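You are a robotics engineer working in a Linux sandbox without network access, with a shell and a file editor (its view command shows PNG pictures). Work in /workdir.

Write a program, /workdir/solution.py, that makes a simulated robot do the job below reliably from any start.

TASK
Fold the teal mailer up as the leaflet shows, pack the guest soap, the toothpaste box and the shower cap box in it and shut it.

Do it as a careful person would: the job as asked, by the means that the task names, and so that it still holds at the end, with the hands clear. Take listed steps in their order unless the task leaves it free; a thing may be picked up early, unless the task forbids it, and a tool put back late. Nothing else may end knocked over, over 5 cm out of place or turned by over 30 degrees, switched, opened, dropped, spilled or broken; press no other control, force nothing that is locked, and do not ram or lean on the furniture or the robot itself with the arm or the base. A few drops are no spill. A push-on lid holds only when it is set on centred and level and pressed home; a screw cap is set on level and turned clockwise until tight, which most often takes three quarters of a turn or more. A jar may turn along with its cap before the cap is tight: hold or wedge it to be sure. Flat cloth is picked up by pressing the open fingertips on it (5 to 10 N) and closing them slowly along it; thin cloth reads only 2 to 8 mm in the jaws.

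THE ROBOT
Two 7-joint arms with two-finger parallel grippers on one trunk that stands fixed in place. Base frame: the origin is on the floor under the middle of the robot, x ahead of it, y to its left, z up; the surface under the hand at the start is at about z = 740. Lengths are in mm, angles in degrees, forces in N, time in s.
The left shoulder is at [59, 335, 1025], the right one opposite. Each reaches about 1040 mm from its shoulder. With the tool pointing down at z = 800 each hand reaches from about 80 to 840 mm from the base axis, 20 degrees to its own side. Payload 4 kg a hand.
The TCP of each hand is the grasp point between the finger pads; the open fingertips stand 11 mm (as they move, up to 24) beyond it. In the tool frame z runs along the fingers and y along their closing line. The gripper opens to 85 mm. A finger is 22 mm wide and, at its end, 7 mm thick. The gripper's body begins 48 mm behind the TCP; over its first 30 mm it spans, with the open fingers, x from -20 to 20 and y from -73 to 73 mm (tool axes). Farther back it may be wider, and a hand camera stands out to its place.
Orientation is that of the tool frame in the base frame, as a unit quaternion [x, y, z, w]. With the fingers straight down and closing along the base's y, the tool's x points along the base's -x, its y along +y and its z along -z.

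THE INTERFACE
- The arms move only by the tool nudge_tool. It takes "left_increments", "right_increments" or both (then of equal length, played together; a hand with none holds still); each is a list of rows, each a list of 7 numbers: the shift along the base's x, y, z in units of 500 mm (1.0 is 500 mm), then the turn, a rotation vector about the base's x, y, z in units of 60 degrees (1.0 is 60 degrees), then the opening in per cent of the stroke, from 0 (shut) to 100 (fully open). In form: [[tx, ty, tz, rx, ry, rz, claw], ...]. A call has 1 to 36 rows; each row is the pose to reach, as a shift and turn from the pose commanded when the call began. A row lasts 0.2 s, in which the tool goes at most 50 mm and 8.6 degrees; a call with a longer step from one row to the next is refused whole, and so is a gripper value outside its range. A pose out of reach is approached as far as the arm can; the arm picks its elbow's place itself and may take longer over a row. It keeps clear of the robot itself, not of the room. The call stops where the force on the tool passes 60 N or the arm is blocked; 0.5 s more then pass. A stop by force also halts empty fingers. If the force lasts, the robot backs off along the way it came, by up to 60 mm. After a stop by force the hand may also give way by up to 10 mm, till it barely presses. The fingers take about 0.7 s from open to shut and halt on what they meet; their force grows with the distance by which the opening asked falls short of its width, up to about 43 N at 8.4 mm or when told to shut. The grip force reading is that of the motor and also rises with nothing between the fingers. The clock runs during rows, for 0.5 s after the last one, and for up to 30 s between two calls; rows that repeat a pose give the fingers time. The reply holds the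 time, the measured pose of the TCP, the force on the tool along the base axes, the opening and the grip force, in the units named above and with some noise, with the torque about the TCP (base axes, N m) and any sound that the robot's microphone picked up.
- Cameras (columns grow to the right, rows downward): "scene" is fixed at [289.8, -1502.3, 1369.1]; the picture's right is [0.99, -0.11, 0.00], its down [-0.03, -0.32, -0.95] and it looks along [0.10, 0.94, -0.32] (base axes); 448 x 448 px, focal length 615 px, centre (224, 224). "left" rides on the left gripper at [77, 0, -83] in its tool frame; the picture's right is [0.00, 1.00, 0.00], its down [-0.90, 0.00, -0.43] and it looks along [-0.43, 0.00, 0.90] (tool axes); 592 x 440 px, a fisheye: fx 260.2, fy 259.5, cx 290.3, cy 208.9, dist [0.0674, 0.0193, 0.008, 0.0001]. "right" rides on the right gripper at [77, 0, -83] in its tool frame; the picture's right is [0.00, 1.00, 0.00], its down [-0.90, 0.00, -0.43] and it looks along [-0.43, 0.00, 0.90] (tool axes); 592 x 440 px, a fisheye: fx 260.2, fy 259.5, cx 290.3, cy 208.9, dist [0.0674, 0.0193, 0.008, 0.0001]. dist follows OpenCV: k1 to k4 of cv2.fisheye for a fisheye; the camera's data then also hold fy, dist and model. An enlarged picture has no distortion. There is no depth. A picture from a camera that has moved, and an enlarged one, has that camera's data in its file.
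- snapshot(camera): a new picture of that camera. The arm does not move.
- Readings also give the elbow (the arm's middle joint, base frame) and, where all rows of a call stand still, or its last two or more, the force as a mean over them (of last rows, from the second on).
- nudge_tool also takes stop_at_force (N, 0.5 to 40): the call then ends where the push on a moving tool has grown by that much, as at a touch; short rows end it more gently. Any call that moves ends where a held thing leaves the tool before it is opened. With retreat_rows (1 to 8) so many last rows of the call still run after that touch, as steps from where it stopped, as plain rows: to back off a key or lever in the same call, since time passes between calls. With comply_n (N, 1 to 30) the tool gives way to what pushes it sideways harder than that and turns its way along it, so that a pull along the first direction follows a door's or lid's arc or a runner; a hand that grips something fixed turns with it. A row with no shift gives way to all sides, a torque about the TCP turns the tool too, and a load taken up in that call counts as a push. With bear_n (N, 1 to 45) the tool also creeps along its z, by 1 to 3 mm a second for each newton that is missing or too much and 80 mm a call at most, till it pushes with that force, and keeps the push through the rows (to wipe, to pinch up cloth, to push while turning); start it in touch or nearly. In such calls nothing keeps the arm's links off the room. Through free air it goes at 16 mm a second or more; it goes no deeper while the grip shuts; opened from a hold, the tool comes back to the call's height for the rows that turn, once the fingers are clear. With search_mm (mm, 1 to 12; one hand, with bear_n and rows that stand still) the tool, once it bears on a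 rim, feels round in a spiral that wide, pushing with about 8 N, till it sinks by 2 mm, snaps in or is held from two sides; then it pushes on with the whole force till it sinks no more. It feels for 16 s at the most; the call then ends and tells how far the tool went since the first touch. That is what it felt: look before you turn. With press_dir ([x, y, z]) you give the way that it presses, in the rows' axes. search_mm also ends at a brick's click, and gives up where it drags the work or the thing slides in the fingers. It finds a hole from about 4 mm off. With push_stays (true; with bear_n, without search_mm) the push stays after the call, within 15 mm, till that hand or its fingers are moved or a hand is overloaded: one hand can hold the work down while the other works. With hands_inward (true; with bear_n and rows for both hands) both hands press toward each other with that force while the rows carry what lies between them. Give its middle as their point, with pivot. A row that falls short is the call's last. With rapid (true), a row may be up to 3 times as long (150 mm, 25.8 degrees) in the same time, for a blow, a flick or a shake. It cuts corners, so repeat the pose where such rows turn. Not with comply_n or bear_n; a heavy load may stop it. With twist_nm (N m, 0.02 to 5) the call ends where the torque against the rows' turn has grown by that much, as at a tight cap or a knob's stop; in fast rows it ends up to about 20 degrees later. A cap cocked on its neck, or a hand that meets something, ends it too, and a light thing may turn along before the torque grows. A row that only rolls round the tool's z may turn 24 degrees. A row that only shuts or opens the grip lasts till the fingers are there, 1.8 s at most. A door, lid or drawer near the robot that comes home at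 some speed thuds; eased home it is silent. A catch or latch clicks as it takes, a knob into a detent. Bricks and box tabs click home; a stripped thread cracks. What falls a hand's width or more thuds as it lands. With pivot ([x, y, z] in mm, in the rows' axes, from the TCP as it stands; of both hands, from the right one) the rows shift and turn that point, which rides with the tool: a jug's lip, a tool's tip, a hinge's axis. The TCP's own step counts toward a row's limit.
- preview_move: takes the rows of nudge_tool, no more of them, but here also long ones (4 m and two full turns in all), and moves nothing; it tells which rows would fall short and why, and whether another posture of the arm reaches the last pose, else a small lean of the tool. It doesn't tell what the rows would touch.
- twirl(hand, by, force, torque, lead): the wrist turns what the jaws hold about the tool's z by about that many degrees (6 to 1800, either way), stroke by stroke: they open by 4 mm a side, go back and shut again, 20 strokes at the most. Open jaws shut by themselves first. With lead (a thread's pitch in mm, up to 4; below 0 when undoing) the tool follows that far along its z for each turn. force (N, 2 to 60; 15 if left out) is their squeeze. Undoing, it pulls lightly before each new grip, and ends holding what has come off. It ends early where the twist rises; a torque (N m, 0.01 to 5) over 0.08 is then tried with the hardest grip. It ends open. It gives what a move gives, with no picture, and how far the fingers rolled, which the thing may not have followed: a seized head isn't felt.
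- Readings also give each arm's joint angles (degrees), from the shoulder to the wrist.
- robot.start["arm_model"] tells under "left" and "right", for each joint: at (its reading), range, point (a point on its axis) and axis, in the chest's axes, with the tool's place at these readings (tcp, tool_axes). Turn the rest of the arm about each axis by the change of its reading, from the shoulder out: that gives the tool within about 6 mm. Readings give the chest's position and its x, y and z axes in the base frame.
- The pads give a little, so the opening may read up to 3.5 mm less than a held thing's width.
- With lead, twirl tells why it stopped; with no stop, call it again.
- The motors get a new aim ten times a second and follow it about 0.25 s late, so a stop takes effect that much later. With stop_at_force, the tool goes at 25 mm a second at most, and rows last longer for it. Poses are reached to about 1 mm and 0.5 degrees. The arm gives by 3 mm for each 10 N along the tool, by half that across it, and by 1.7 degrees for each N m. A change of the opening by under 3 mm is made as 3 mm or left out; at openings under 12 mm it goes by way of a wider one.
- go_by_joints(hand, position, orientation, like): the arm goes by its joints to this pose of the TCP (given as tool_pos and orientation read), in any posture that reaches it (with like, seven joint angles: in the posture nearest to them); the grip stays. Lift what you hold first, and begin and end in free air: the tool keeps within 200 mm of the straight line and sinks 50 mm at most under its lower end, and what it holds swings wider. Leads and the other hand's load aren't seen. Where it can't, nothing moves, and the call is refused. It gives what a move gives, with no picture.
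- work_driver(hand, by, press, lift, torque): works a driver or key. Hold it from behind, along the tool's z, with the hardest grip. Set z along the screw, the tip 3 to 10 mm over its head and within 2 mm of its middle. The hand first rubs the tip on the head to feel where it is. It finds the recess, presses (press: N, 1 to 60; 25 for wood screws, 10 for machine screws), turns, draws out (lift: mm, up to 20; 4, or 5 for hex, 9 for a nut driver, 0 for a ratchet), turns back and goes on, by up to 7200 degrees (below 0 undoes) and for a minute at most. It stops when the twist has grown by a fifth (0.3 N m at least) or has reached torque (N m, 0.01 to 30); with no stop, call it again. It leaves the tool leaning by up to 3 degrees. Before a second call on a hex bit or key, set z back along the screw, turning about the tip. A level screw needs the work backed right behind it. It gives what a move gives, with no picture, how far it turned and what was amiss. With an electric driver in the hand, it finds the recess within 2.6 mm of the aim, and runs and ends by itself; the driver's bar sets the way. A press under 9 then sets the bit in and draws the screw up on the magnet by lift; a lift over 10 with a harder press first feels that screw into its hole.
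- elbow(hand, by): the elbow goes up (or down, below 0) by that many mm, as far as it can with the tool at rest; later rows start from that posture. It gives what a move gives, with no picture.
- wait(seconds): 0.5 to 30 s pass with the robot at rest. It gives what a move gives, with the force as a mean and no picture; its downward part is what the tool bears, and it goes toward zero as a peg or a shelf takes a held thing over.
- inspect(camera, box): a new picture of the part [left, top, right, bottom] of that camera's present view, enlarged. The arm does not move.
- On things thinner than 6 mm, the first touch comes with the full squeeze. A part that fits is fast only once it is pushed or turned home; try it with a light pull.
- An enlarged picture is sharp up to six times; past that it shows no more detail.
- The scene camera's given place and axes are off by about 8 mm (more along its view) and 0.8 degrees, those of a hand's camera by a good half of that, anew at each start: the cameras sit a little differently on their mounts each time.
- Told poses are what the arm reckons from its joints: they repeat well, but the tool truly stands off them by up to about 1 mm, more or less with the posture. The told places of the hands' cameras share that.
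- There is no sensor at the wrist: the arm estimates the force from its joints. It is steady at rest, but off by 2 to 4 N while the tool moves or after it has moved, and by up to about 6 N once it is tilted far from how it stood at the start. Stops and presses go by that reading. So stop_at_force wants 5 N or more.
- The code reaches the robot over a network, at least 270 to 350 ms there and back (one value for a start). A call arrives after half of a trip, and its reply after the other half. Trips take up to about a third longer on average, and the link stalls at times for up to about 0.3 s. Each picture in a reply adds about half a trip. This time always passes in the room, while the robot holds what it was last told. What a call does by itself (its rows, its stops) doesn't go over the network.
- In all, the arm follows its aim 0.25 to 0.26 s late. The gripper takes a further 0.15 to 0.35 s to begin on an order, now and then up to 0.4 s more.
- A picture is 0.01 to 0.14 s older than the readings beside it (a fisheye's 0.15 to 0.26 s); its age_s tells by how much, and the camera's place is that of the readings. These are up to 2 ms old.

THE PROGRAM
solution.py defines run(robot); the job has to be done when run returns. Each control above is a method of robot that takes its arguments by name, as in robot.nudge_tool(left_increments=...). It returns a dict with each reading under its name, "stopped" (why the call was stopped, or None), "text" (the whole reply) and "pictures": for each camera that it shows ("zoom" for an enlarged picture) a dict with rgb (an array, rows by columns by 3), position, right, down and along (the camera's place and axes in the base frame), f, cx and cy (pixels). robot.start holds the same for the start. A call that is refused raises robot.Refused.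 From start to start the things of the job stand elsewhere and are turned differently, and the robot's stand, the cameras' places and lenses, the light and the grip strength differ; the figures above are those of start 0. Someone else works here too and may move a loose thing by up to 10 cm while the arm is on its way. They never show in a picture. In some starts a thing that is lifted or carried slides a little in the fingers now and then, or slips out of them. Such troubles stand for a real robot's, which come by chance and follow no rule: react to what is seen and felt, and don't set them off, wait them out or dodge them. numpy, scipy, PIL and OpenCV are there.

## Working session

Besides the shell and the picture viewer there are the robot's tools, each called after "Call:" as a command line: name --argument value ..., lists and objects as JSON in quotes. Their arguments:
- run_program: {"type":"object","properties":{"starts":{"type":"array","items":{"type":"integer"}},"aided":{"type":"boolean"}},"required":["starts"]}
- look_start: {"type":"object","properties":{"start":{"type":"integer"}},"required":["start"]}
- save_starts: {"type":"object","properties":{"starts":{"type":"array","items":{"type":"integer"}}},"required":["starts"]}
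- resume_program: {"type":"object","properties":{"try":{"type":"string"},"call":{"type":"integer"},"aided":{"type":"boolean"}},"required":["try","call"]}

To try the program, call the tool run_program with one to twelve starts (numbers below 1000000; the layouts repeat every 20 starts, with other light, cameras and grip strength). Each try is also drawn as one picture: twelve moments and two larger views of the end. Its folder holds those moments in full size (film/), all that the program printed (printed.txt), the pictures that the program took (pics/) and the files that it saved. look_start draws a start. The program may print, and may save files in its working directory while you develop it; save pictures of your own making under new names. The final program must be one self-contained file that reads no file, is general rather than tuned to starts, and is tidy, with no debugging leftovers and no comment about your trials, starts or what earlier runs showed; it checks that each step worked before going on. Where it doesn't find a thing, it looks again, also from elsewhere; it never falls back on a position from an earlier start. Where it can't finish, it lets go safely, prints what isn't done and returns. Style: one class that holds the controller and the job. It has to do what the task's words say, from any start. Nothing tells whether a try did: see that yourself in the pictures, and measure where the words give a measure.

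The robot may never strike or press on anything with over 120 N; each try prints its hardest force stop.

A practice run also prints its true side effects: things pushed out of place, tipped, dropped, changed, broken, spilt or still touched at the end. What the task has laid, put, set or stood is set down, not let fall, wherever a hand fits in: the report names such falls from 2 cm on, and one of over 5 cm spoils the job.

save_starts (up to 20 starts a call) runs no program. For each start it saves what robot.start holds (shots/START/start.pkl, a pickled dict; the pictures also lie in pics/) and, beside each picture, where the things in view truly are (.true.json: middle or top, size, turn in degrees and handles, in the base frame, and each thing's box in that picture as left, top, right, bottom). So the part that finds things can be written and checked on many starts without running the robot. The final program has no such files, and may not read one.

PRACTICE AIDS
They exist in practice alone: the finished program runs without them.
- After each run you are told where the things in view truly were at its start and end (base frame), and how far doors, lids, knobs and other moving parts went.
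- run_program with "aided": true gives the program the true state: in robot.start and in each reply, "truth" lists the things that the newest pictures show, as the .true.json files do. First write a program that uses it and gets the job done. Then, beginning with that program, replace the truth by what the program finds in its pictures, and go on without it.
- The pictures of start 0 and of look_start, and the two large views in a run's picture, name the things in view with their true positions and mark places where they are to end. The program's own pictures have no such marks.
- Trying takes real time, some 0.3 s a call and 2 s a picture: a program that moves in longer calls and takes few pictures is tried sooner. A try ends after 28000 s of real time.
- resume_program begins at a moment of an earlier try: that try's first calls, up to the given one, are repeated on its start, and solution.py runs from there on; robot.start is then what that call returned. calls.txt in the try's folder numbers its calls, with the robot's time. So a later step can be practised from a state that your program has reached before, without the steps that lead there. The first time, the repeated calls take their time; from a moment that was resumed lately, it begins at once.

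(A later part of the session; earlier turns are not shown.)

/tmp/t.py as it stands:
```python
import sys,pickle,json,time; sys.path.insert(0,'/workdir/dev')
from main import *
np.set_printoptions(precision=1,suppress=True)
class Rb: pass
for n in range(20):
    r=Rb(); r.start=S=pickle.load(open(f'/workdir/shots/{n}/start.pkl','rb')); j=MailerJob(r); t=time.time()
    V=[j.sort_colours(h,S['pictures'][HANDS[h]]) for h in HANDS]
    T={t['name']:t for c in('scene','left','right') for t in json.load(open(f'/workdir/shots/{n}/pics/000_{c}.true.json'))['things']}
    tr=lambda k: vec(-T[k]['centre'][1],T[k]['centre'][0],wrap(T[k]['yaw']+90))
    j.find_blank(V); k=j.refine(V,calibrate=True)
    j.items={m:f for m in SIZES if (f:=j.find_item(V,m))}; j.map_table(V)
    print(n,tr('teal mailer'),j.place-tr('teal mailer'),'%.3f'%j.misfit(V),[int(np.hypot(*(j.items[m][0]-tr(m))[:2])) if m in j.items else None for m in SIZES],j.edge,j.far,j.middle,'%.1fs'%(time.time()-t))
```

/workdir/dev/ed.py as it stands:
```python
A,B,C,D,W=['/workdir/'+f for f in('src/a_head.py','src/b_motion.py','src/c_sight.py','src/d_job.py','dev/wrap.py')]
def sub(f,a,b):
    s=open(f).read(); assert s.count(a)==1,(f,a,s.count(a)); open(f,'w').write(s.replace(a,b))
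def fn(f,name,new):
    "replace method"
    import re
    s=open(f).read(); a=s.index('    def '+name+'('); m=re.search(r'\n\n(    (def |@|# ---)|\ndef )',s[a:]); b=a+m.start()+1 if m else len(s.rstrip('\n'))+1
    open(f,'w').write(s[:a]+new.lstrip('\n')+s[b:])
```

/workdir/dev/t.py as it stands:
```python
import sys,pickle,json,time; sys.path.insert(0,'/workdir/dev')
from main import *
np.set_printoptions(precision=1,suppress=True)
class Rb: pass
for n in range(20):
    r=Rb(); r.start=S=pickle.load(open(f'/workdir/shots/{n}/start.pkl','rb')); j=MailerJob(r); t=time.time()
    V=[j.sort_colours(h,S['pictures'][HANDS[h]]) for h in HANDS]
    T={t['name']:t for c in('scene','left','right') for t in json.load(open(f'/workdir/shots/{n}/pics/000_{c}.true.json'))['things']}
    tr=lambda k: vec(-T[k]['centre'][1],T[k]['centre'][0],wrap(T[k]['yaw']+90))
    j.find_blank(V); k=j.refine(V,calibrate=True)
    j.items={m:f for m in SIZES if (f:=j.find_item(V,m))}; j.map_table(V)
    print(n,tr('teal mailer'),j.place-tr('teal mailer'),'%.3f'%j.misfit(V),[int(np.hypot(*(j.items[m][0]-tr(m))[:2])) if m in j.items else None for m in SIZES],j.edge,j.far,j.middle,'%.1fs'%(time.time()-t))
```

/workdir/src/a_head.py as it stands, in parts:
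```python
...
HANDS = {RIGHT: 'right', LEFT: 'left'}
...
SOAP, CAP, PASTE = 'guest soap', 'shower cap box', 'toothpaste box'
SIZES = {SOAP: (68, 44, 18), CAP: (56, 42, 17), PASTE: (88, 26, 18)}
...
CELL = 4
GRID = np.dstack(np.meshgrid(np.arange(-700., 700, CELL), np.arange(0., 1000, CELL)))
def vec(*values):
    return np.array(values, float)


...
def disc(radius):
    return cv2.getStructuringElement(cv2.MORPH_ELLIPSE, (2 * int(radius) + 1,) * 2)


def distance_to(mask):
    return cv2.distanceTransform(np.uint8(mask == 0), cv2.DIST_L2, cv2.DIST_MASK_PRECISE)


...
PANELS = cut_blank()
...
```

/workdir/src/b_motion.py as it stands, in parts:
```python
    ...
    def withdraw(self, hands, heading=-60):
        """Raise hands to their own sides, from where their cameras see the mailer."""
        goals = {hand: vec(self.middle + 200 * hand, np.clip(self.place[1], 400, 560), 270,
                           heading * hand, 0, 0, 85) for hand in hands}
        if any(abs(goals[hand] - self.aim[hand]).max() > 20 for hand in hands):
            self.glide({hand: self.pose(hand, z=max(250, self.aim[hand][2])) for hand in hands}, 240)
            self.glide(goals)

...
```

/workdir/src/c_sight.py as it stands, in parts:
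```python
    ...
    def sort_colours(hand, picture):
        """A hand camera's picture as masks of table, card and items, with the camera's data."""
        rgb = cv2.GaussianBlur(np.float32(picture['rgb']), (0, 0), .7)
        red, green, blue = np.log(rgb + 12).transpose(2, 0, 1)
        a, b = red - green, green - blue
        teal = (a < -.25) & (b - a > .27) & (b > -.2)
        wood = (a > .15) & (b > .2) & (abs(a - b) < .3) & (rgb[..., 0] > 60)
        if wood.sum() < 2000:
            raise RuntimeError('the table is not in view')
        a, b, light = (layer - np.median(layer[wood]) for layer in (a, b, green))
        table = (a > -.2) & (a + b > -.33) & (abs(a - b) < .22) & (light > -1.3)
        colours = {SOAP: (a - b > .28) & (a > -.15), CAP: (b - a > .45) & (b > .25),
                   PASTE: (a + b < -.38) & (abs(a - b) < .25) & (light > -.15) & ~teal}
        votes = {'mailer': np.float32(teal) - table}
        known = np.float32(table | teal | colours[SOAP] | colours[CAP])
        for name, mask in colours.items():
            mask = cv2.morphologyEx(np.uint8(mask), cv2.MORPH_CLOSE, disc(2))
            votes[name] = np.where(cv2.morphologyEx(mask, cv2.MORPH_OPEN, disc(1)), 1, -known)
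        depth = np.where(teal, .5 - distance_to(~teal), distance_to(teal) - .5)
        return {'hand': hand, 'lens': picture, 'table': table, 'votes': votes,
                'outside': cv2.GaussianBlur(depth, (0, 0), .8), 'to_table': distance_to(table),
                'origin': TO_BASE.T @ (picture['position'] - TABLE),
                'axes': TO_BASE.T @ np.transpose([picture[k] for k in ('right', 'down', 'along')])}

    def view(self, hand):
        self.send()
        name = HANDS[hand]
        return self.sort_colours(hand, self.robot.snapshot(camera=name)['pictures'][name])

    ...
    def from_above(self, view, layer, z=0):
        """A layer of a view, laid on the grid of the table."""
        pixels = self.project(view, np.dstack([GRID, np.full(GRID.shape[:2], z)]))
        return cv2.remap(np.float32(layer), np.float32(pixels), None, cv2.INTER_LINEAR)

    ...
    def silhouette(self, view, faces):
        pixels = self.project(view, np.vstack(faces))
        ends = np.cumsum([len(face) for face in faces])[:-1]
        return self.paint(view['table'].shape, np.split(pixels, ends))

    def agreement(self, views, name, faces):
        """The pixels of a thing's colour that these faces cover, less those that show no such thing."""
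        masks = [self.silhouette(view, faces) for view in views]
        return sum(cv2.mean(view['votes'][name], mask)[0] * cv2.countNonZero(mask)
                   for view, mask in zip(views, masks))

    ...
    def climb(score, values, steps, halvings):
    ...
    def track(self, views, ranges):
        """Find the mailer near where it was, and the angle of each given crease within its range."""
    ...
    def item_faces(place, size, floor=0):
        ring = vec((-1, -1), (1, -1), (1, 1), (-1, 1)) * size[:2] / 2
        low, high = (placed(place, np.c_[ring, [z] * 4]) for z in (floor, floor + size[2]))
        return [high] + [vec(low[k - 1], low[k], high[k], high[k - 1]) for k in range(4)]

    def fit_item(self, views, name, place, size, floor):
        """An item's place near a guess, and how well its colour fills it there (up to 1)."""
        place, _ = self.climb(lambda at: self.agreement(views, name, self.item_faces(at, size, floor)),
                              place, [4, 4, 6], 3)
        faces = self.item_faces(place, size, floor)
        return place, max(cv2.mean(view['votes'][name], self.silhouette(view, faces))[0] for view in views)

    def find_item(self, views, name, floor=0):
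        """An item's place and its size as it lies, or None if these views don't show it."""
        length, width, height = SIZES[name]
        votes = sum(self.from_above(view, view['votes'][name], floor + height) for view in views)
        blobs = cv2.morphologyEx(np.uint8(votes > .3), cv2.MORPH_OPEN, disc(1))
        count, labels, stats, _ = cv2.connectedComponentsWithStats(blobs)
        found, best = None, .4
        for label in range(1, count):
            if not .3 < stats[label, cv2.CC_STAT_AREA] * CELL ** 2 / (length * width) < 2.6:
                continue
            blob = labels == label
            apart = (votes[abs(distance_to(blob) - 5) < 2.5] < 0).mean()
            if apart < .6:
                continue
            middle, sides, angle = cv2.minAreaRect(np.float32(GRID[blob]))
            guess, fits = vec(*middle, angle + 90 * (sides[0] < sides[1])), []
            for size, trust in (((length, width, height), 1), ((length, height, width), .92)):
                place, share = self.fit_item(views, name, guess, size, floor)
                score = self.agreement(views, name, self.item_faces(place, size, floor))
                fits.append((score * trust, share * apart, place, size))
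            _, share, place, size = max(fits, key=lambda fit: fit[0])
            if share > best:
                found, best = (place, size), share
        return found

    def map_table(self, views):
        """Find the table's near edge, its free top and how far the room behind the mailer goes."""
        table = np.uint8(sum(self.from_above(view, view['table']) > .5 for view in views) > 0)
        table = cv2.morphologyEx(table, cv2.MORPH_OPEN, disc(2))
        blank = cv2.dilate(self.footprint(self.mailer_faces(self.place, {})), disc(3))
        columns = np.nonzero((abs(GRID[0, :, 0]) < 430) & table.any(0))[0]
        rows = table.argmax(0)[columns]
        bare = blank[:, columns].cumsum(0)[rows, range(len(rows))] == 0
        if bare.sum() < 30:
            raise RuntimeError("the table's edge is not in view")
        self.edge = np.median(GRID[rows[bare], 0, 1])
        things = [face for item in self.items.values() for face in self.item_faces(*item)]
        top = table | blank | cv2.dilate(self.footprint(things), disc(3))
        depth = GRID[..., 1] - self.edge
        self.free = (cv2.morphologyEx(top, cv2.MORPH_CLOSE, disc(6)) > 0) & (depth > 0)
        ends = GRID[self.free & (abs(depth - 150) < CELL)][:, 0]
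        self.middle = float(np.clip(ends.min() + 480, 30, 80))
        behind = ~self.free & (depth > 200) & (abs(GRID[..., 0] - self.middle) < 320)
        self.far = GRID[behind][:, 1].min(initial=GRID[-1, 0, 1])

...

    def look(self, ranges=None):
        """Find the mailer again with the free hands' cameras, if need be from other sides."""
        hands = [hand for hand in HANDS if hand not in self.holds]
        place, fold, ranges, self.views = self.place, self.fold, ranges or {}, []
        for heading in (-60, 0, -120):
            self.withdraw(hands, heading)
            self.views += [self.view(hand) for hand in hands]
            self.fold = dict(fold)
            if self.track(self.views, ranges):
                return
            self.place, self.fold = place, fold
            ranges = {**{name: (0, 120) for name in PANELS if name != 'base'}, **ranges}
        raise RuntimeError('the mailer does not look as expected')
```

```bash
cd /workdir && grep -n "    def " src/b_motion.py src/c_sight.py | awk -F'def ' '{printf "%s ", substr($2,1,index($2,"(")-1)}'; python3 - <<'E'
C='src/c_sight.py'
s=open(C).read().rstrip('\n')+'\n\n'
assert 'def fit_item' not in s
a=s.index("    def find_item(self"); b=s.index("    def map_table(self")
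s=s[:a]+'''    def fit_item(self, views, name, place, size, floor):
        """An item's place near a guess, and how well its colour fills it there (up to 1)."""
        place, _ = self.climb(lambda at: self.agreement(views, name, self.item_faces(at, size, floor)),
                              place, [4, 4, 6], 3)
        faces = self.item_faces(place, size, floor)
        return place, max(cv2.mean(view['votes'][name], self.silhouette(view, faces))[0] for view in views)

    def find_item(self, views, name, floor=0):
        """An item's place and its size as it lies, or None if these views don't show it."""
        length, width, height = SIZES[name]
        votes = sum(self.from_above(view, view['votes'][name], floor + height) for view in views)
        blobs = cv2.morphologyEx(np.uint8(votes > .3), cv2.MORPH_OPEN, disc(1))
        count, labels, stats, _ = cv2.connectedComponentsWithStats(blobs)
        found, best = None, .4
        for label in range(1, count):
            if not .3 < stats[label, cv2.CC_STAT_AREA] * CELL ** 2 / (length * width) < 2.6:
                continue
            blob = labels == label
            apart = (votes[abs(distance_to(blob) - 5) < 2.5] < 0).mean()
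            if apart < .6:
                continue
            middle, sides, angle = cv2.minAreaRect(np.float32(GRID[blob]))
            guess, fits = vec(*middle, angle + 90 * (sides[0] < sides[1])), []
            for size, trust in (((length, width, height), 1), ((length, height, width), .92)):
                place, share = self.fit_item(views, name, guess, size, floor)
                score = self.agreement(views, name, self.item_faces(place, size, floor))
                fits.append((score * trust, share * apart, place, size))
            _, share, place, size = max(fits, key=lambda fit: fit[0])
            if share > best:
                found, best = (place, size), share
        return found

'''+s[b:]
old="""        for name, mask in colours.items():
            mask = cv2.morphologyEx(np.uint8(mask), cv2.MORPH_CLOSE, disc(2))
            votes[name] = np.where(mask, 1, -np.float32(table | teal))
"""
assert old in s
s=s.replace(old,"""        known = np.float32(table | teal | colours[SOAP] | colours[CAP])
        for name, mask in colours.items():
            mask = cv2.morphologyEx(np.uint8(mask), cv2.MORPH_CLOSE, disc(2))
            votes[name] = np.where(cv2.morphologyEx(mask, cv2.MORPH_OPEN, disc(1)), 1, -known)
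""")
s+='''    def look(self, ranges=None):
        """Find the mailer again with the free hands' cameras, if need be from other sides."""
        hands = [hand for hand in HANDS if hand not in self.holds]
        place, fold, ranges, self.views = self.place, self.fold, ranges or {}, []
        for heading in (-60, 0, -120):
            self.withdraw(hands, heading)
            self.views += [self.view(hand) for hand in hands]
            self.fold = dict(fold)
            if self.track(self.views, ranges):
                return
            self.place, self.fold = place, fold
            ranges = {**{name: (0, 120) for name in PANELS if name != 'base'}, **ranges}
        raise RuntimeError('the mailer does not look as expected')

'''
open(C,'w').write(s)
E
dev/mk && python3 dev/t.py | cut -d'[' -f4 | cut -d']' -f1 | tr '\n' '|'
```

```text
measured change ease side pose to glide dwell grip increments send come_down withdraw felt sort_colours view project from_above paint footprint silhouette agreement climb mailer_faces rim refine errors misfit track score find_blank item_faces find_item map_table survey 1, 3, 3|0, 1, 9|3, 5, 6|4, 6, 6|6, 5, 4|9, 10, 7|3, 3, 6|2, 1, 7|4, 5, 6|4, 5, 550|2, 2, 6|3, 2, 4|5, 3, 1|4, 4, 4|7, 5, 9|4, 2, 4|4, 6, 3|4, 3, 657|1, 0, 10|3, 2, 3|
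```

```bash
cd /workdir && dev/mk say=1 && cat > dev/lg <<'E'
#!/bin/sh
# dev/lg START [from] [n]: log of the newest run of that start
cd /workdir; d=$(ls -d runs/*_start$1 | tail -1); echo "== $d $(wc -l < $d/log.txt) lines $(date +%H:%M)"
tail -n +${2:-1} $d/log.txt | head -${3:-60} | cut -c1-200
E
```

```text
(no output)
```

Call:
run_program --starts '[6,9,13,16]' --aided true

```text
start 6: the program ran to its end; ended at 549 s after 204 calls; force stops 0; side effects: none; picture: runs/033_start6/film.png
truly, at the start (base frame, mm): teal mailer middle [435.0, 88.0, 741.0], turned -110.0 degrees; guest soap middle [442.0, 446.0, 749.0], turned -168.0 degrees; teal mailer inside top [438.0, 86.0, 743.0], turned -110.0 degrees; toothpaste box middle [534.0, -264.0, 749.0], turned -159.0 degrees; shower cap box middle [396.0, 343.0, 748.0], turned 79.0 degrees; teal mailer right outer wall middle [390.0, -34.0, 741.0], turned to -0.0 degrees (shut 90.0, open 0.0); teal mailer right wall top middle [378.0, -67.0, 741.0], turned to 0.0 degrees (shut 90.0, open 0.0); teal mailer right front ear middle [314.0, 5.0, 741.0], turned to -0.0 degrees (shut 90.0, open 0.0); teal mailer right inner wall middle [366.0, -99.0, 741.0], turned to 0.0 degrees (shut 90.0, open 0.0); teal mailer right back ear middle [473.0, -53.0, 741.0], turned to 0.0 degrees (shut 90.0, open 0.0); teal mailer front wall middle [354.0, 117.0, 741.0], turned to 0.0 degrees (shut 90.0, open 0.0); teal mailer left inner wall middle [504.0, 274.0, 741.0], turned to 0.0 degrees (shut 90.0, open 0.0); teal mailer back wall middle [516.0, 58.0, 741.0], turned to -0.0 degrees (shut 90.0, open 0.0); teal mailer left wall top middle [492.0, 242.0, 741.0], turned to 0.0 degrees (shut 90.0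, open 0.0); teal mailer right lid wing middle [557.0, -75.0, 741.0], turned to 0.0 degrees (shut 90.0, open 0.0); teal mailer left front ear middle [397.0, 228.0, 741.0], turned to -0.0 degrees (shut 90.0, open 0.0)
truly, at the end (base frame, mm): teal mailer middle [479.0, -30.0, 741.0], turned 90.0 degrees; guest soap middle [480.0, -76.0, 752.0], turned -178.0 degrees; teal mailer inside top [475.0, -30.0, 743.0], turned 90.0 degrees; toothpaste box middle [480.0, 20.0, 752.0], turned 178.0 degrees; shower cap box middle [396.0, 343.0, 748.0], turned 79.0 degrees; teal mailer left lid wing middle [426.0, -141.0, 858.0], turned to 0.0 degrees (shut 90.0, open 0.0); teal mailer right lid wing middle [425.0, 80.0, 858.0], turned to 0.0 degrees (shut 90.0, open 0.0); teal mailer tuck flap middle [429.0, -30.0, 938.0], turned to 1.1 degrees (shut 90.0, open 0.0); teal mailer left wall top middle [480.0, -126.0, 805.0], turned to 88.1 degrees (shut 90.0, open 0.0); teal mailer right wall top middle [479.0, 65.0, 805.0], turned to 81.4 degrees (shut 90.0, open 0.0); teal mailer lid middle [426.0, -30.0, 857.0], turned to 2.4 degrees (shut 90.0, open 0.0); teal mailer left outer wall middle [480.0, -129.0, 773.0], turned to 89.6 degrees (shut 90.0, open 0.0); teal mailer right outer wall middle [479.0, 68.0, 773.0], turned to 89.6 degrees (shut 90.0, open 0.0); teal mailer left inner wall middle [480.0, -122.0, 774.0], turned to 91.2 degrees (shut 90.0, open 0.0); teal mailer right inner wall middle [479.0, 61.0, 775.0], turned to 97.9 degrees (shut 90.0, open 0.0); teal mailer left front ear middle [510.0, -125.0, 772.0], turned to 89.5 degrees (shut 90.0, open 0.0)
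truly, parts that move: teal mailer right outer wall turns from 90 (shut) to 0 (open) degrees: -0 at the start, -0 to 90.7 on the way, 89.6 at the end; teal mailer right wall top turns from 90 (shut) to 0 (open) degrees: 0 at the start, 0 to 81.8 on the way, 81.4 at the end; teal mailer right front ear turns from 90 (shut) to 0 (open) degrees: -0 at the start, -27.9 to 159.2 on the way, 89.5 at the end; teal mailer right inner wall turns from 90 (shut) to 0 (open) degrees: 0 at the start, -0.3 to 109.5 on the way, 97.9 at the end; teal mailer right back ear turns from 90 (shut) to 0 (open) degrees: 0 at the start, -7.9 to 165.2 on the way, 89.5 at the end; teal mailer front wall turns from 90 (shut) to 0 (open) degrees: 0 at the start, -3.8 to 147 on the way, 89.3 at the end; teal mailer left inner wall turns from 90 (shut) to 0 (open) degrees: 0 at the start, 0 to 106.7 on the way, 91.2 at the end; teal mailer back wall turns from 90 (shut) to 0 (open) degrees: -0 at the start, -0.7 to 89.3 on the way, 89.3 at the end

start 9: the program ran to its end; ended at 99 s after 47 calls; force stops 0; side effects: gb cap broken; gb cap was dropped, not set down; shower cap box was let fall 25 cm into its place; picture: runs/033_start9/film.png
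truly, at the start (base frame, mm): teal mailer middle [401.0, -63.0, 741.0], turned -121.0 degrees; guest soap middle [548.0, 254.0, 749.0], turned 45.0 degrees; teal mailer inside top [404.0, -65.0, 743.0], turned -121.0 degrees; toothpaste box middle [441.0, -486.0, 749.0], turned -68.0 degrees; shower cap box middle [309.0, 205.0, 748.0], turned -104.0 degrees; teal mailer left front ear middle [390.0, 82.0, 741.0], turned to -0.0 degrees (shut 90.0, open 0.0); teal mailer left inner wall middle [504.0, 107.0, 741.0], turned to 0.0 degrees (shut 90.0, open 0.0); teal mailer left wall top middle [486.0, 78.0, 741.0], turned to 0.0 degrees (shut 90.0, open 0.0); teal mailer right back ear middle [412.0, -209.0, 741.0], turned to 0.0 degrees (shut 90.0, open 0.0); teal mailer left outer wall middle [468.0, 48.0, 741.0], turned to -0.0 degrees (shut 90.0, open 0.0); teal mailer right outer wall middle [333.0, -175.0, 741.0], turned to -0.0 degrees (shut 90.0, open 0.0); teal mailer right lid wing middle [490.0, -246.0, 741.0], turned to 0.0 degrees (shut 90.0, open 0.0); teal mailer back wall middle [475.0, -108.0, 741.0], turned to -0.0 degrees (shut 90.0, open 0.0); teal mailer right wall top middle [315.0, -204.0, 741.0], turned to 0.0 degrees (shut 90.0, open 0.0); teal mailer right inner wall middle [298.0, -234.0, 741.0], turned to 0.0 degrees (shut 90.0, open 0.0); teal mailer lid middle [547.0, -152.0, 741.0], turned to -0.0 degrees (shut 90.0, open 0.0)
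truly, at the end (base frame, mm): teal mailer middle [401.0, -63.0, 741.0], turned -121.0 degrees; guest soap middle [559.0, 352.0, 749.0], turned 0.0 degrees; teal mailer inside top [404.0, -65.0, 743.0], turned -121.0 degrees; toothpaste box middle [441.0, -486.0, 749.0], turned -68.0 degrees; shower cap box middle [312.0, 188.0, 748.0], turned -87.0 degrees; teal mailer right back ear middle [412.0, -209.0, 741.0], turned to 0.0 degrees (shut 90.0, open 0.0); teal mailer right outer wall middle [333.0, -175.0, 741.0], turned to -0.0 degrees (shut 90.0, open 0.0); teal mailer right lid wing middle [490.0, -246.0, 741.0], turned to 0.0 degrees (shut 90.0, open 0.0); teal mailer left front ear middle [390.0, 82.0, 741.0], turned to -0.0 degrees (shut 90.0, open 0.0); teal mailer right wall top middle [315.0, -204.0, 741.0], turned to 0.0 degrees (shut 90.0, open 0.0); teal mailer right inner wall middle [298.0, -234.0, 741.0], turned to 0.0 degrees (shut 90.0, open 0.0); teal mailer left inner wall middle [504.0, 107.0, 741.0], turned to 0.0 degrees (shut 90.0, open 0.0); teal mailer left wall top middle [486.0, 78.0, 741.0], turned to 0.0 degrees (shut 90.0, open 0.0); teal mailer left outer wall middle [468.0, 48.0, 741.0], turned to -0.0 degrees (shut 90.0, open 0.0); teal mailer back wall middle [475.0, -108.0, 741.0], turned to -0.0 degrees (shut 90.0, open 0.0); teal mailer lid middle [547.0, -152.0, 741.0], turned to -0.0 degrees (shut 90.0, open 0.0)
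truly, parts that move: teal mailer left front ear turns from 90 (shut) to 0 (open) degrees: -0 at the start, -0 to -0 on the way, -0 at the end; teal mailer left inner wall turns from 90 (shut) to 0 (open) degrees: 0 at the start, 0 to 0 on the way, 0 at the end; teal mailer left wall top turns from 90 (shut) to 0 (open) degrees: 0 at the start, 0 to 0 on the way, 0 at the end; teal mailer right back ear turns from 90 (shut) to 0 (open) degrees: 0 at the start, 0 to 0 on the way, 0 at the end; teal mailer left outer wall turns from 90 (shut) to 0 (open) degrees: -0 at the start, -0 to -0 on the way, -0 at the end; teal mailer right outer wall turns from 90 (shut) to 0 (open) degrees: -0 at the start, -0 to -0 on the way, -0 at the end; teal mailer right lid wing turns from 90 (shut) to 0 (open) degrees: 0 at the start, 0 to 0 on the way, 0 at the end; teal mailer back wall turns from 90 (shut) to 0 (open) degrees: -0 at the start, -0 to -0 on the way, -0 at the end

start 13: the program ran to its end; ended at 111 s after 63 calls; force stops 0; side effects: none; picture: runs/033_start13/film.png
truly, at the start (base frame, mm): teal mailer middle [622.0, 151.0, 741.0], turned 133.0 degrees; guest soap middle [556.0, 440.0, 749.0], turned 161.0 degrees; teal mailer inside top [619.0, 148.0, 743.0], turned 133.0 degrees; toothpaste box middle [467.0, -282.0, 749.0], turned -172.0 degrees; shower cap box middle [736.0, 379.0, 748.0], turned 71.0 degrees; teal mailer right inner wall middle [486.0, 296.0, 741.0], turned to 0.0 degrees (shut 90.0, open 0.0); teal mailer tuck flap middle [438.0, -21.0, 741.0], turned to -0.0 degrees (shut 90.0, open 0.0); teal mailer right wall top middle [509.0, 271.0, 741.0], turned to 0.0 degrees (shut 90.0, open 0.0); teal mailer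 right outer wall middle [533.0, 246.0, 741.0], turned to -0.0 degrees (shut 90.0, open 0.0); teal mailer right back ear middle [479.0, 180.0, 741.0], turned to 0.0 degrees (shut 90.0, open 0.0); teal mailer lid middle [497.0, 34.0, 741.0], turned to -0.0 degrees (shut 90.0, open 0.0); teal mailer right lid wing middle [422.0, 115.0, 741.0], turned to 0.0 degrees (shut 90.0, open 0.0); teal mailer right front ear middle [602.0, 295.0, 741.0], turned to -0.0 degrees (shut 90.0, open 0.0); teal mailer left lid wing middle [572.0, -46.0, 741.0], turned to 0.0 degrees (shut 90.0, open 0.0); teal mailer back wall middle [559.0, 92.0, 741.0], turned to -0.0 degrees (shut 90.0, open 0.0); teal mailer front wall middle [684.0, 209.0, 741.0], turned to 0.0 degrees (shut 90.0, open 0.0)
truly, at the end (base frame, mm): teal mailer middle [622.0, 151.0, 741.0], turned 133.0 degrees; guest soap middle [556.0, 440.0, 749.0], turned 161.0 degrees; teal mailer inside top [619.0, 148.0, 743.0], turned 133.0 degrees; toothpaste box middle [562.0, -408.0, 749.0], turned -180.0 degrees; shower cap box middle [736.0, 379.0, 748.0], turned 71.0 degrees; teal mailer back wall middle [559.0, 92.0, 741.0], turned to -0.0 degrees (shut 90.0, open 0.0); teal mailer right outer wall middle [533.0, 246.0, 741.0], turned to -0.0 degrees (shut 90.0, open 0.0); teal mailer right back ear middle [479.0, 180.0, 741.0], turned to 0.0 degrees (shut 90.0, open 0.0); teal mailer right wall top middle [509.0, 271.0, 741.0], turned to 0.0 degrees (shut 90.0, open 0.0); teal mailer front wall middle [684.0, 209.0, 741.0], turned to 0.0 degrees (shut 90.0, open 0.0); teal mailer right front ear middle [602.0, 295.0, 741.0], turned to -0.0 degrees (shut 90.0, open 0.0); teal mailer right inner wall middle [486.0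, 296.0, 741.0], turned to 0.0 degrees (shut 90.0, open 0.0); teal mailer right lid wing middle [422.0, 115.0, 741.0], turned to 0.0 degrees (shut 90.0, open 0.0); teal mailer lid middle [497.0, 34.0, 741.0], turned to -0.0 degrees (shut 90.0, open 0.0); teal mailer left back ear middle [641.0, 6.0, 741.0], turned to 0.0 degrees (shut 90.0, open 0.0); teal mailer left lid wing middle [572.0, -46.0, 741.0], turned to 0.0 degrees (shut 90.0, open 0.0)
truly, parts that move: teal mailer right inner wall turns from 90 (shut) to 0 (open) degrees: 0 at the start, 0 to 0 on the way, 0 at the end; teal mailer tuck flap turns from 90 (shut) to 0 (open) degrees: -0 at the start, -0 to -0 on the way, -0 at the end; teal mailer right wall top turns from 90 (shut) to 0 (open) degrees: 0 at the start, 0 to 0 on the way, 0 at the end; teal mailer right outer wall turns from 90 (shut) to 0 (open) degrees: -0 at the start, -0 to -0 on the way, -0 at the end; teal mailer right back ear turns from 90 (shut) to 0 (open) degrees: 0 at the start, 0 to 0 on the way, 0 at the end; teal mailer lid turns from 90 (shut) to 0 (open) degrees: -0 at the start, -0 to -0 on the way, -0 at the end; teal mailer right lid wing turns from 90 (shut) to 0 (open) degrees: 0 at the start, 0 to 0 on the way, 0 at the end; teal mailer right front ear turns from 90 (shut) to 0 (open) degrees: -0 at the start, -0 to -0 on the way, -0 at the end

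start 16: the program ran to its end; ended at 571 s after 199 calls; force stops 0; side effects: none; picture: runs/033_start16/film.png
truly, at the start (base frame, mm): teal mailer middle [564.0, -80.0, 741.0], turned -85.0 degrees; guest soap middle [512.0, 222.0, 749.0], turned 129.0 degrees; teal mailer inside top [568.0, -79.0, 743.0], turned -85.0 degrees; toothpaste box middle [547.0, -421.0, 749.0], turned 103.0 degrees; shower cap box middle [728.0, 238.0, 748.0], turned 96.0 degrees; teal mailer right front ear middle [489.0, -205.0, 741.0], turned to -0.0 degrees (shut 90.0, open 0.0); teal mailer right outer wall middle [574.0, -209.0, 741.0], turned to -0.0 degrees (shut 90.0, open 0.0); teal mailer right wall top middle [577.0, -244.0, 741.0], turned to 0.0 degrees (shut 90.0, open 0.0); teal mailer front wall middle [478.0, -86.0, 741.0], turned to 0.0 degrees (shut 90.0, open 0.0); teal mailer right inner wall middle [580.0, -278.0, 741.0], turned to 0.0 degrees (shut 90.0, open 0.0); teal mailer right back ear middle [658.0, -191.0, 741.0], turned to 0.0 degrees (shut 90.0, open 0.0); teal mailer left inner wall middle [548.0, 119.0, 741.0], turned to 0.0 degrees (shut 90.0, open 0.0); teal mailer back wall middle [650.0, -73.0, 741.0], turned to -0.0 degrees (shut 90.0, open 0.0); teal mailer left wall top middle [551.0, 85.0, 741.0], turned to 0.0 degrees (shut 90.0, open 0.0); teal mailer left outer wall middle [554.0, 50.0, 741.0], turned to -0.0 degrees (shut 90.0, open 0.0); teal mailer left front ear middle [470.0, 32.0, 741.0], turned to -0.0 degrees (shut 90.0, open 0.0)
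truly, at the end (base frame, mm): teal mailer middle [484.0, -31.0, 741.0], turned 91.0 degrees; guest soap middle [562.0, 353.0, 749.0], turned -180.0 degrees; teal mailer inside top [480.0, -31.0, 743.0], turned 91.0 degrees; toothpaste box middle [547.0, -421.0, 749.0], turned 103.0 degrees; shower cap box middle [561.0, 449.0, 748.0], turned 1.0 degrees; teal mailer left lid wing middle [412.0, -143.0, 856.0], turned to 0.0 degrees (shut 90.0, open 0.0); teal mailer right lid wing middle [407.0, 77.0, 856.0], turned to 0.0 degrees (shut 90.0, open 0.0); teal mailer left inner wall middle [488.0, -206.0, 808.0], turned to 1.3 degrees (shut 90.0, open 0.0); teal mailer right inner wall middle [481.0, 90.0, 815.0], turned to 39.3 degrees (shut 90.0, open 0.0); teal mailer tuck flap middle [397.0, -33.0, 935.0], turned to 0.9 degrees (shut 90.0, open 0.0); teal mailer right wall top middle [481.0, 112.0, 789.0], turned to 49.0 degrees (shut 90.0, open 0.0); teal mailer left wall top middle [487.0, -181.0, 784.0], turned to 1.2 degrees (shut 90.0, open 0.0); teal mailer lid middle [409.0, -33.0, 856.0], turned to 1.9 degrees (shut 90.0, open 0.0); teal mailer left back ear middle [449.0, -125.0, 776.0], turned to 94.4 degrees (shut 90.0, open 0.0); teal mailer right outer wall middle [481.0, 89.0, 764.0], turned to 44.6 degrees (shut 90.0, open 0.0); teal mailer left outer wall middle [487.0, -154.0, 762.0], turned to 40.1 degrees (shut 90.0, open 0.0)
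truly, parts that move: teal mailer right front ear turns from 90 (shut) to 0 (open) degrees: -0 at the start, -27.9 to 161.6 on the way, 90.5 at the end; teal mailer right outer wall turns from 90 (shut) to 0 (open) degrees: -0 at the start, -0 to 90.5 on the way, 44.6 at the end; teal mailer right wall top turns from 90 (shut) to 0 (open) degrees: 0 at the start, 0 to 86.7 on the way, 49 at the end; teal mailer front wall turns from 90 (shut) to 0 (open) degrees: 0 at the start, -3.7 to 146.6 on the way, 85.6 at the end; teal mailer right inner wall turns from 90 (shut) to 0 (open) degrees: 0 at the start, -0.5 to 78.7 on the way, 39.3 at the end; teal mailer right back ear turns from 90 (shut) to 0 (open) degrees: 0 at the start, -6.9 to 160.5 on the way, 90.5 at the end; teal mailer left inner wall turns from 90 (shut) to 0 (open) degrees: 0 at the start, 0 to 5.9 on the way, 1.3 at the end; teal mailer back wall turns from 90 (shut) to 0 (open) degrees: -0 at the start, -0.7 to 90.6 on the way, 87.1 at the end
```

```bash
cd /workdir && dev/lg 16 1 90
```

```text
== runs/033_start16 139 lines 23:09
STEP 0 find the mailer and the items #0 t=0 real=0
  item #12 soap (-223,510,40) err(-0.5,-1.5,1.5) z0/0
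  item #12 cap (-241,728,5) err(-2.6,-0.4,-0.9) z-1/0
  item #12 toothpaste (425,549,11) err(3.7,1.8,-2.0) z0/0
  survey True (78,564,5)  err(-1.6,0.2,-0.2) mis0.000 edge 368.0 far 932.0 mid 30.0 cpu2
STEP 1 make room for folding #12 t=13 real=13
  item #14 soap (-222,512,40) err(-0.5,-0.2,0.7) z0/0
  item #16 soap (-222,511,40) err(0.0,-1.0,0.8) z0/0
   picked #17 L(304,-28,26) F(-0,-0,-2) w44 g17  err(-1.6,0.2,-0.2)
   set #19 L(429,33,4) F(-1,-0,-0) w44 g17  err(-1.6,0.2,-0.2)
  item #21 cap (-239,728,7) err(-0.6,-0.1,1.1) z-1/0
  item #23 cap (-238,728,188) err(0.0,0.0,2.2) z-1/0
   picked #24 L(301,190,25) F(-0,-0,-2) w42 g9  err(-1.6,0.2,-0.2)
   set #26 L(525,41,4) F(-1,-1,2) w42 g10  err(-1.6,0.2,-0.2)
  look #29  (78,564,5) mis0.000  err(-1.7,-0.1,-0.2)
STEP 2 raise the back wall #29 t=58 real=44
   !30 stopped in row 20 (right hand): the held thing left the tool; the commanded pose is now the measured one
   slid #31 R(71,-128,2) F(7,-4,22) w68 g9  err(44.3,83.9,9.8)
   !32 stopped in row 3 (right hand): the held thing left the tool; the commanded pose is now the measured one
  look #35  (33,474,-6) mis0.000  err(-0.9,-0.0,0.3)
   slid #36 R(129,-18,2) F(7,-3,18) w68 g8  err(1.1,9.0,-1.7)
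   !37 stopped in row 3 (right hand): the held thing left the tool; the commanded pose is now the measured one
  look #40  (31,460,-4) mis0.000  err(-1.1,-0.4,0.5)
   !41 stopped in row 20 (right hand): the held thing left the tool; the commanded pose is now the measured one
   slid #42 R(128,-13,3) F(-2,1,24) w67 g11  err(-1.1,-1.4,0.5)
   !43 stopped in row 3 (right hand): the held thing left the tool; the commanded pose is now the measured one
  look #46  (32,460,-4) mis0.000  err(-1.5,0.3,0.6)
   slid #47 R(129,-13,3) F(1,-1,21) w66 g8  err(-0.5,0.3,0.6)
   !48 stopped in row 4 (right hand): the held thing left the tool; the commanded pose is now the measured one
  look #51  (32,460,-4) mis0.000  err(-1.4,-0.1,0.7)
   slid #52 R(128,-14,2) F(-0,2,19) w72 g7  err(-0.4,-0.1,-0.3)
   !53 stopped in row 4 (right hand): the held thing left the tool; the commanded pose is now the measured one
  look #56  (32,459,-4) mis0.000  err(-1.3,-0.1,-0.1)
   slid #57 R(129,-11,3) F(1,-2,22) w68 g8  err(-1.3,0.9,-0.1)
   !58 stopped in row 3 (right hand): the held thing left the tool; the commanded pose is now the measured one
  look #61  (31,456,-4) mis0.000  err(-1.5,0.3,0.1)
   slid #62 R(129,-10,2) F(-1,-1,24) w72 g17  err(-1.5,0.3,0.1)
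   !63 stopped in row 4 (right hand): the held thing left the tool; the commanded pose is now the measured one
  look #66  (32,455,-4) mis0.000  err(-1.0,0.2,0.1)
   slid #67 R(129,-9,2) F(0,-1,22) w67 g9  err(-1.0,0.2,0.1)
   !68 stopped in row 3 (right hand): the held thing left the tool; the commanded pose is now the measured one
  look #71  (32,454,-4) mis0.000  err(-1.2,-0.2,0.1)
Trouble while trying to raise the back wall: the blank does not slide into place
  look #73  (32,454,-4) mis0.000  err(-1.3,-0.3,0.1)
   !74 stopped in row 19 (right hand): the held thing left the tool; the commanded pose is now the measured one
   slid #75 R(128,-8,2) F(-1,-1,26) w68 g11  err(-1.3,0.7,0.1)
   !76 stopped in row 4 (right hand): the held thing left the tool; the commanded pose is now the measured one
  look #79  (32,452,-4) mis0.000  err(-0.9,-0.3,0.1)
   slid #80 R(128,-8,2) F(-1,-1,22) w68 g9  err(-0.9,0.7,-0.9)
   !81 stopped in row 4 (right hand): the held thing left the tool; the commanded pose is now the measured one
  look #84  (32,450,-3) mis0.000  err(-1.3,-0.5,-0.2)
   slid #85 R(129,-8,3) F(-3,1,23) w68 g9  err(-0.3,0.5,-0.2)
   !86 stopped in row 4 (right hand): the held thing left the tool; the commanded pose is now the measured one
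  look #89  (32,450,-3) mis0.000  err(-1.3,-0.3,0.1)
   slid #90 R(129,-7,2) F(-2,-1,23) w68 g8  err(-0.3,-0.3,0.1)
   !91 stopped in row 4 (right hand): the held thing left the tool; the commanded pose is now the measured one
  look #94  (31,449,-3) mis0.000  err(-0.7,0.4,0.2)
   slid #95 R(129,-8,3) F(-1,-0,24) w66 g8  err(-0.7,0.4,0.2)
   !96 stopped in row 3 (right hand): the held thing left the tool; the commanded pose is now the measured one
  look #99  (32,448,-3) mis0.000  err(-1.3,0.2,0.4)
   slid #100 R(129,-7,2) F(-3,-2,21) w68 g9  err(-0.3,1.2,-0.6)
   !101 stopped in row 4 (right hand): the held thing left the tool; the commanded pose is now the measured one
  look #104  (31,447,-2) mis0.000  err(-1.0,-0.1,0.0)
   ?106 right elbow (457,-458,1079) q (-17,83,-32,40,-22,77,104)
   seesaw #106 R(112,255,13) F(-1,-1,-1) w0 g29 L(0,-102,-2) F(-3,0,7) w86 g1  err(-1.0,1.9,0.0) tilt12
   ?107 left elbow (377,353,1301) q (-3,50,-35,120,46,-1,28)
   ?108 left elbow (359,568,1202) q (-37,66,-60,114,46,28,51)
   ?108 left force (-6,4,35)
   over #109 R(62,-109,116) F(1,-0,0) w0 g29 L(190,1,8) F(-7,4,35) w73 g15  err(1.0,0.9,-1.0) lid=13/0 be-=-5/0
   !110 stopped in row 13 (left hand): the held thing left the tool; the commanded pose is now the measured one
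   ?110 left elbow (342,572,1222) q (-39,63,-64,114,43,32,50)
  look #114  (29,447,-1) mis0.001  err(-0.8,0.8,-0.0)
STEP 3 raise the front wall #114 t=258 real=215
   !115 stopped in row 36 (right hand): the held thing left the tool; the commanded pose is now the measured one
   slid #116 R(-48,178,3) F(1,-4,15) w67 g5  err(10.2,-62.2,-97.0) back=52/80 be+=-7/0
   !117 stopped in row 4 (right hand): the held thing left the tool; the commanded pose is now the measured one
  look #120  (14,504,98) mis0.001  err(-1.3,0.2,0.3) back=58/59
   slid #121 L(114,49,2) F(1,-5,10) w68 g4  err(-8.3,-0.8,-24.7) back=62/59
   !122 stopped in row 3 (left hand): the held thing left the tool; the commanded pose is now the measured one
  look #125  (18,504,123) mis0.000  err(-1.7,0.6,0.4) back=62/64
   slid #126 L(128,4,2) F(-3,0,15) w66 g6  err(-5.7,-0.4,-2.6) back=63/64
   !127 stopped in row 4 (left hand): the held thing left the tool; the commanded pose is now the measured one
  look #130  (22,503,126) mis0.000  err(-1.5,-0.0,0.2) back=63/64
   !131 stopped in row 20 (left hand): the held thing left the tool; the commanded pose is now the measured one
   slid #132 L(131,-2,2) F(0,-3,14) w67 g6  err(-2.5,-0.0,-0.8) back=63/64
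  look #135  (22,500,128) mis0.000  err(-1.3,0.4,-0.1) back=63/64
   slid #136 L(133,-7,2) F(-1,-0,14) w68 g5  err(-2.3,-0.6,-0.1) back=63/64
   !137 stopped in row 4 (left hand): the held thing left the tool; the commanded pose is now the measured one
  look #140  (22,499,128) mis0.000  err(-1.1,0.4,0.2) back=63/64
   ?142 right elbow (430,-508,1115) q (-25,78,-54,64,14,74,117)
```

```bash
cd /workdir; cat > dev/lg <<'E'
#!/bin/sh
# dev/lg START [first step] [last step] [n]: log of the newest run of that start
cd /workdir; d=$(ls -d runs/*_start$1 | tail -1); echo "== $d $(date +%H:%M)"
awk -v a=${2:-0} -v b=${3:-99} '/^STEP/{k=$2} k>=a&&k<=b' $d/log.txt | grep -v 'stopped in row.*left the tool' | sed -E 's/ mis0.00[0-9]//; s/  +/ /g; s/-0([,)])/0\1/g; /^ (look|item|survey)/!s/ err\([^)]*\)//' | head -${4:-60} | cut -c1-170
E
dev/lg 16 4 99; dev/lg 9 1 1 40; dev/lg 13 1 1 24
```

```text
== runs/033_start16 23:15
STEP 4 fold the first ears in #150 t=372 real=309
 !151 left hand out of reach, approached as far as the arm can: row 6 (row 6: joint 6 at its end (1 is at the shoulder); short by 3.0 mm and 0.0 degrees)
 ?151 left elbow (400,172,1215) q (26,63,6,6,-20,118,-70)
 gripped #152 L(54,-54,34) F(-1,-1,2) w3 g31 front=90/83 back=63/65 fe+=-12/0 fe-=-12/0
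 look #154 (30,471,180) err(-0.6,0.5,-0.0) front=90/83 back=64/65 fe+=-12/0 fe-=-12/0
 back ear #156 R(65,46,25) F(0,1,1) w0 g29 L(55,-53,34) F(-2,0,4) w3 g31 front=90/83 back=64/65 fe+=-12/0 fe-=-12/0 be-=162/0
 front ear #158 R(67,-33,32) F(0,-1,-1) w0 g29 L(56,-55,34) F(-1,0,3) w3 g31 front=90/83 back=64/65 fe+=-12/0 fe-=163/0 be-=95/0
 look #160 (30,471,180) err(0.3,0.6,0.1) front=90/83 back=64/66 fe+=-12/0 fe-=95/93 be-=94/93
STEP 5 fold the other ears in #160 t=412 real=376
 gripped #161 R(54,-55,32) F(0,1,1) w3 g31 front=90/83 back=65/66 fe+=-12/0 fe-=95/93 be-=94/93
 look #162 (30,471,180) err(-1.2,-0.5,0.3) front=90/83 back=65/66 fe+=-12/0 fe-=95/93 be-=94/93
 back ear #164 R(55,-54,33) F(1,1,1) w3 g32 L(65,46,27) F(0,1,0) w0 g30 front=90/83 back=62/66 fe+=-12/0 be+=160/0 fe-=95/93 be-=94/93
 front ear #166 R(55,-55,33) F(2,1,1) w3 g31 L(69,-33,32) F(-2,0,0) w0 g29 front=90/83 back=63/66 fe+=162/0 be+=93/0 fe-=95/93 be-=94/93
 look #168 (30,471,180) err(-1.5,0.5,0.3) front=90/83 back=63/64 fe+=94/93 fe-=95/93 be-=94/93
STEP 6 raise the first side wall #168 t=449 real=438
 under #169 R(56,-55,60) F(1,0,-1) w3 g31 L(198,-25,31) F(-2,-1,-1) w60 g0 tilt14 front=75/83 back=63/64 fe+=94/93 fe-=95/93 be-=94/93
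 up #170 R(55,-55,32) F(1,-1,1) w3 g32 L(72,-25,126) F(0,0,0) w60 g0 front=90/83 back=63/64 fe+=94/93 o+=82/0 t+=7/0 i+=6/0 fe-=95/93 be-=94/93
 look #172 (30,472,180) err(-0.8,0.7,0.4) front=90/83 back=64/64 fe+=94/93 fe-=95/93 be-=94/93
STEP 7 raise the other side wall #172 t=465 real=467
 gripped #173 L(55,-55,34) F(-2,-1,2) w3 g31 front=90/83 back=64/64 o+=40/41 fe-=95/93 be-=94/93
 look #174 (30,473,180) err(-0.7,0.4,-0.5) front=90/83 back=64/64 o+=40/41 fe-=95/93 be-=94/93
 under #175 R(197,-25,30) F(-1,-2,-1) w60 g0 L(55,-53,61) F(-1,0,-1) w3 g31 tilt14 front=76/83 o+=40/41 fe-=95/93 be-=94/93
 up #176 R(71,-25,124) F(0,-1,0) w60 g0 L(55,-53,34) F(-1,0,4) w3 g31 front=90/83 o+=39/41 fe-=95/93 be-=94/93 o-=84/0 t-=6/0 i-=6/0
 look #178 (29,473,181) err(-1.7,0.9,0.5) front=90/83 back=64/64 o+=39/41 fe-=95/93 be-=94/93
STEP 8 lock the first side wall #178 t=491 real=509
 gripped #179 R(50,49,208) F(0,1,4) w3 g31 L(54,-54,34) F(-1,-1,5) w3 g31 front=90/83 back=91/64 o+=39/41
 look #181 (29,475,181) mis0.010 err(-1.5,2.0,0.3) fe-=95/93 be-=94/93 o-=41/42
 rolled #182 R(49,52,208) F(0,1,4) w3 g31 L(76,2,58) F(-2,-1,2) w56 g1 front=86/83 o+=90/41 t+=75/0 i+=12/0
 pinched #183 R(47,52,208) F(0,4,4) w3 g31 L(92,1,30) F(-1,-6,2) w19 g26 front=86/83 o+=89/41 t+=87/0 i+=79/0
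 look #186 (28,481,181) err(-2.4,3.9,0.4) i+=41/58 fe-=95/93 be-=94/93 o-=41/42
Not yet done: lock the first side wall.
 rolled #187 R(53,57,208) F(-1,-3,4) w3 g30 L(78,0,60) F(-1,3,3) w60 g1 front=86/90 fe+=111/90 be+=104/90 o+=62/51 t+=76/25 i+=38/58
 pinched #188 R(49,58,207) F(-2,3,3) w3 g31 L(92,-1,34) F(-2,-4,8) w35 g10 fe+=83/90 o+=41/51 t+=61/25 i+=61/58
 look #192 (26,483,182) err(-5.1,2.9,0.8) i+=41/91 fe-=95/93 be-=94/93 o-=40/42
Not yet done: lock the first side wall.
 rolled #193 R(53,60,208) F(-2,-2,3) w3 g31 L(80,0,61) F(-2,3,5) w60 g3 front=86/90 fe+=118/90 be+=121/90 o+=53/50 t+=78/19 i+=40/91
 pinched #194 R(51,60,207) F(-1,1,0) w3 g31 L(93,-1,32) F(-2,-4,6) w35 g10 fe+=81/90 be+=86/90 o+=37/50 t+=65/19 i+=57/91
 look #198 (18,485,182) err(-12.9,2.1,0.9) i+=39/95 fe-=95/93 be-=94/93 o-=40/42
Not yet done: lock the first side wall.
Not done: lock the first side wall, lock the other side wall, pack the guest soap, pack the toothpaste box, pack the shower cap box, fold the tuck flap, fold the first li
END #199 t=571 real=632 23:09:39
== runs/033_start9 23:15
STEP 1 make room for folding #12 t=13 real=13
 item #14 soap (-256,549,135) err(-2.0,1.0,0.0) z0/0
 item #16 soap (-256,549,136) err(-1.5,1.0,1.5) z0/0
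 picked #17 L(350,-38,26) F(1,2,-2) w44 g20
 set #19 L(438,-78,4) F(1,1,0) w44 g20
 item #21 cap (-206,310,166) err(-1.0,1.0,-0.0) z-1/0
 item #24 cap (-207,308,167) err(-2.0,-1.0,1.5) z-1/0
 picked #25 L(185,-220,26) F(0,0,-1) w42 g7
Trouble while trying to make room for folding: the grip on the shower cap box missed
 !26 heard: crack, thud
 look #29 (63,401,-31) err(0.2,0.4,-0.0)
 item #31 cap (-188,314,181) err(0.0,0.0,-2.2) z-1/0
 item #34 cap (-191,313,2) err(-3.0,-1.5,-0.8) z-1/0
 picked #35 L(173,-208,26) F(0,2,-2) w39 g0
Trouble while trying to make room for folding: the grip on the shower cap box missed
 look #39 (63,401,-31) err(0.4,0.5,0.0)
 item #42 cap (-190,313,182) err(-2.5,0.0,-0.8) z-1/0
 item #44 cap (-190,312,183) err(-2.0,-1.0,0.0) z-1/0
 picked #45 L(171,-208,26) F(0,1,-1) w39 g0
Trouble while trying to make room for folding: the grip on the shower cap box missed
Not done: make room for folding, raise the back wall, raise the front wall, fold the first ears in, fold the other ears in, raise the first side wall, raise the other sid
END #47 t=99 real=65 23:00:13
== runs/033_start13 23:15
STEP 1 make room for folding #12 t=15 real=14
 item #14 toothpaste (281,462,98) err(-0.6,-4.8,0.1) z0/0
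 item #16 toothpaste (281,461,97) err(-0.7,-6.4,-0.6) z0/0
 picked #17 R(206,412,25) F(0,1,-2) w26 g7
Trouble while trying to make room for folding: the grip on the toothpaste box missed
 look #20 (-149,621,-137) err(1.5,-1.0,-0.0)
 item #22 toothpaste (276,465,98) err(-1.7,-1.0,0.1) z0/0
 item #24 toothpaste (277,462,97) err(-1.3,-3.9,-0.9) z0/0
 picked #25 R(203,407,26) F(0,1,-2) w26 g7
Trouble while trying to make room for folding: the grip on the toothpaste box missed
 look #28 (-149,621,-137) err(1.5,-1.1,-0.1)
 item #30 toothpaste (276,463,96) err(-1.3,-2.7,-0.3) z0/0
 item #32 toothpaste (276,464,96) err(-1.4,-2.3,0.3) z0/0
 picked #33 R(204,405,25) F(0,1,-3) w26 g8
 set #35 R(366,425,4) F(1,1,-1) w26 g8
 look #38 (-149,621,-137) err(1.5,-0.9,-0.0)
```

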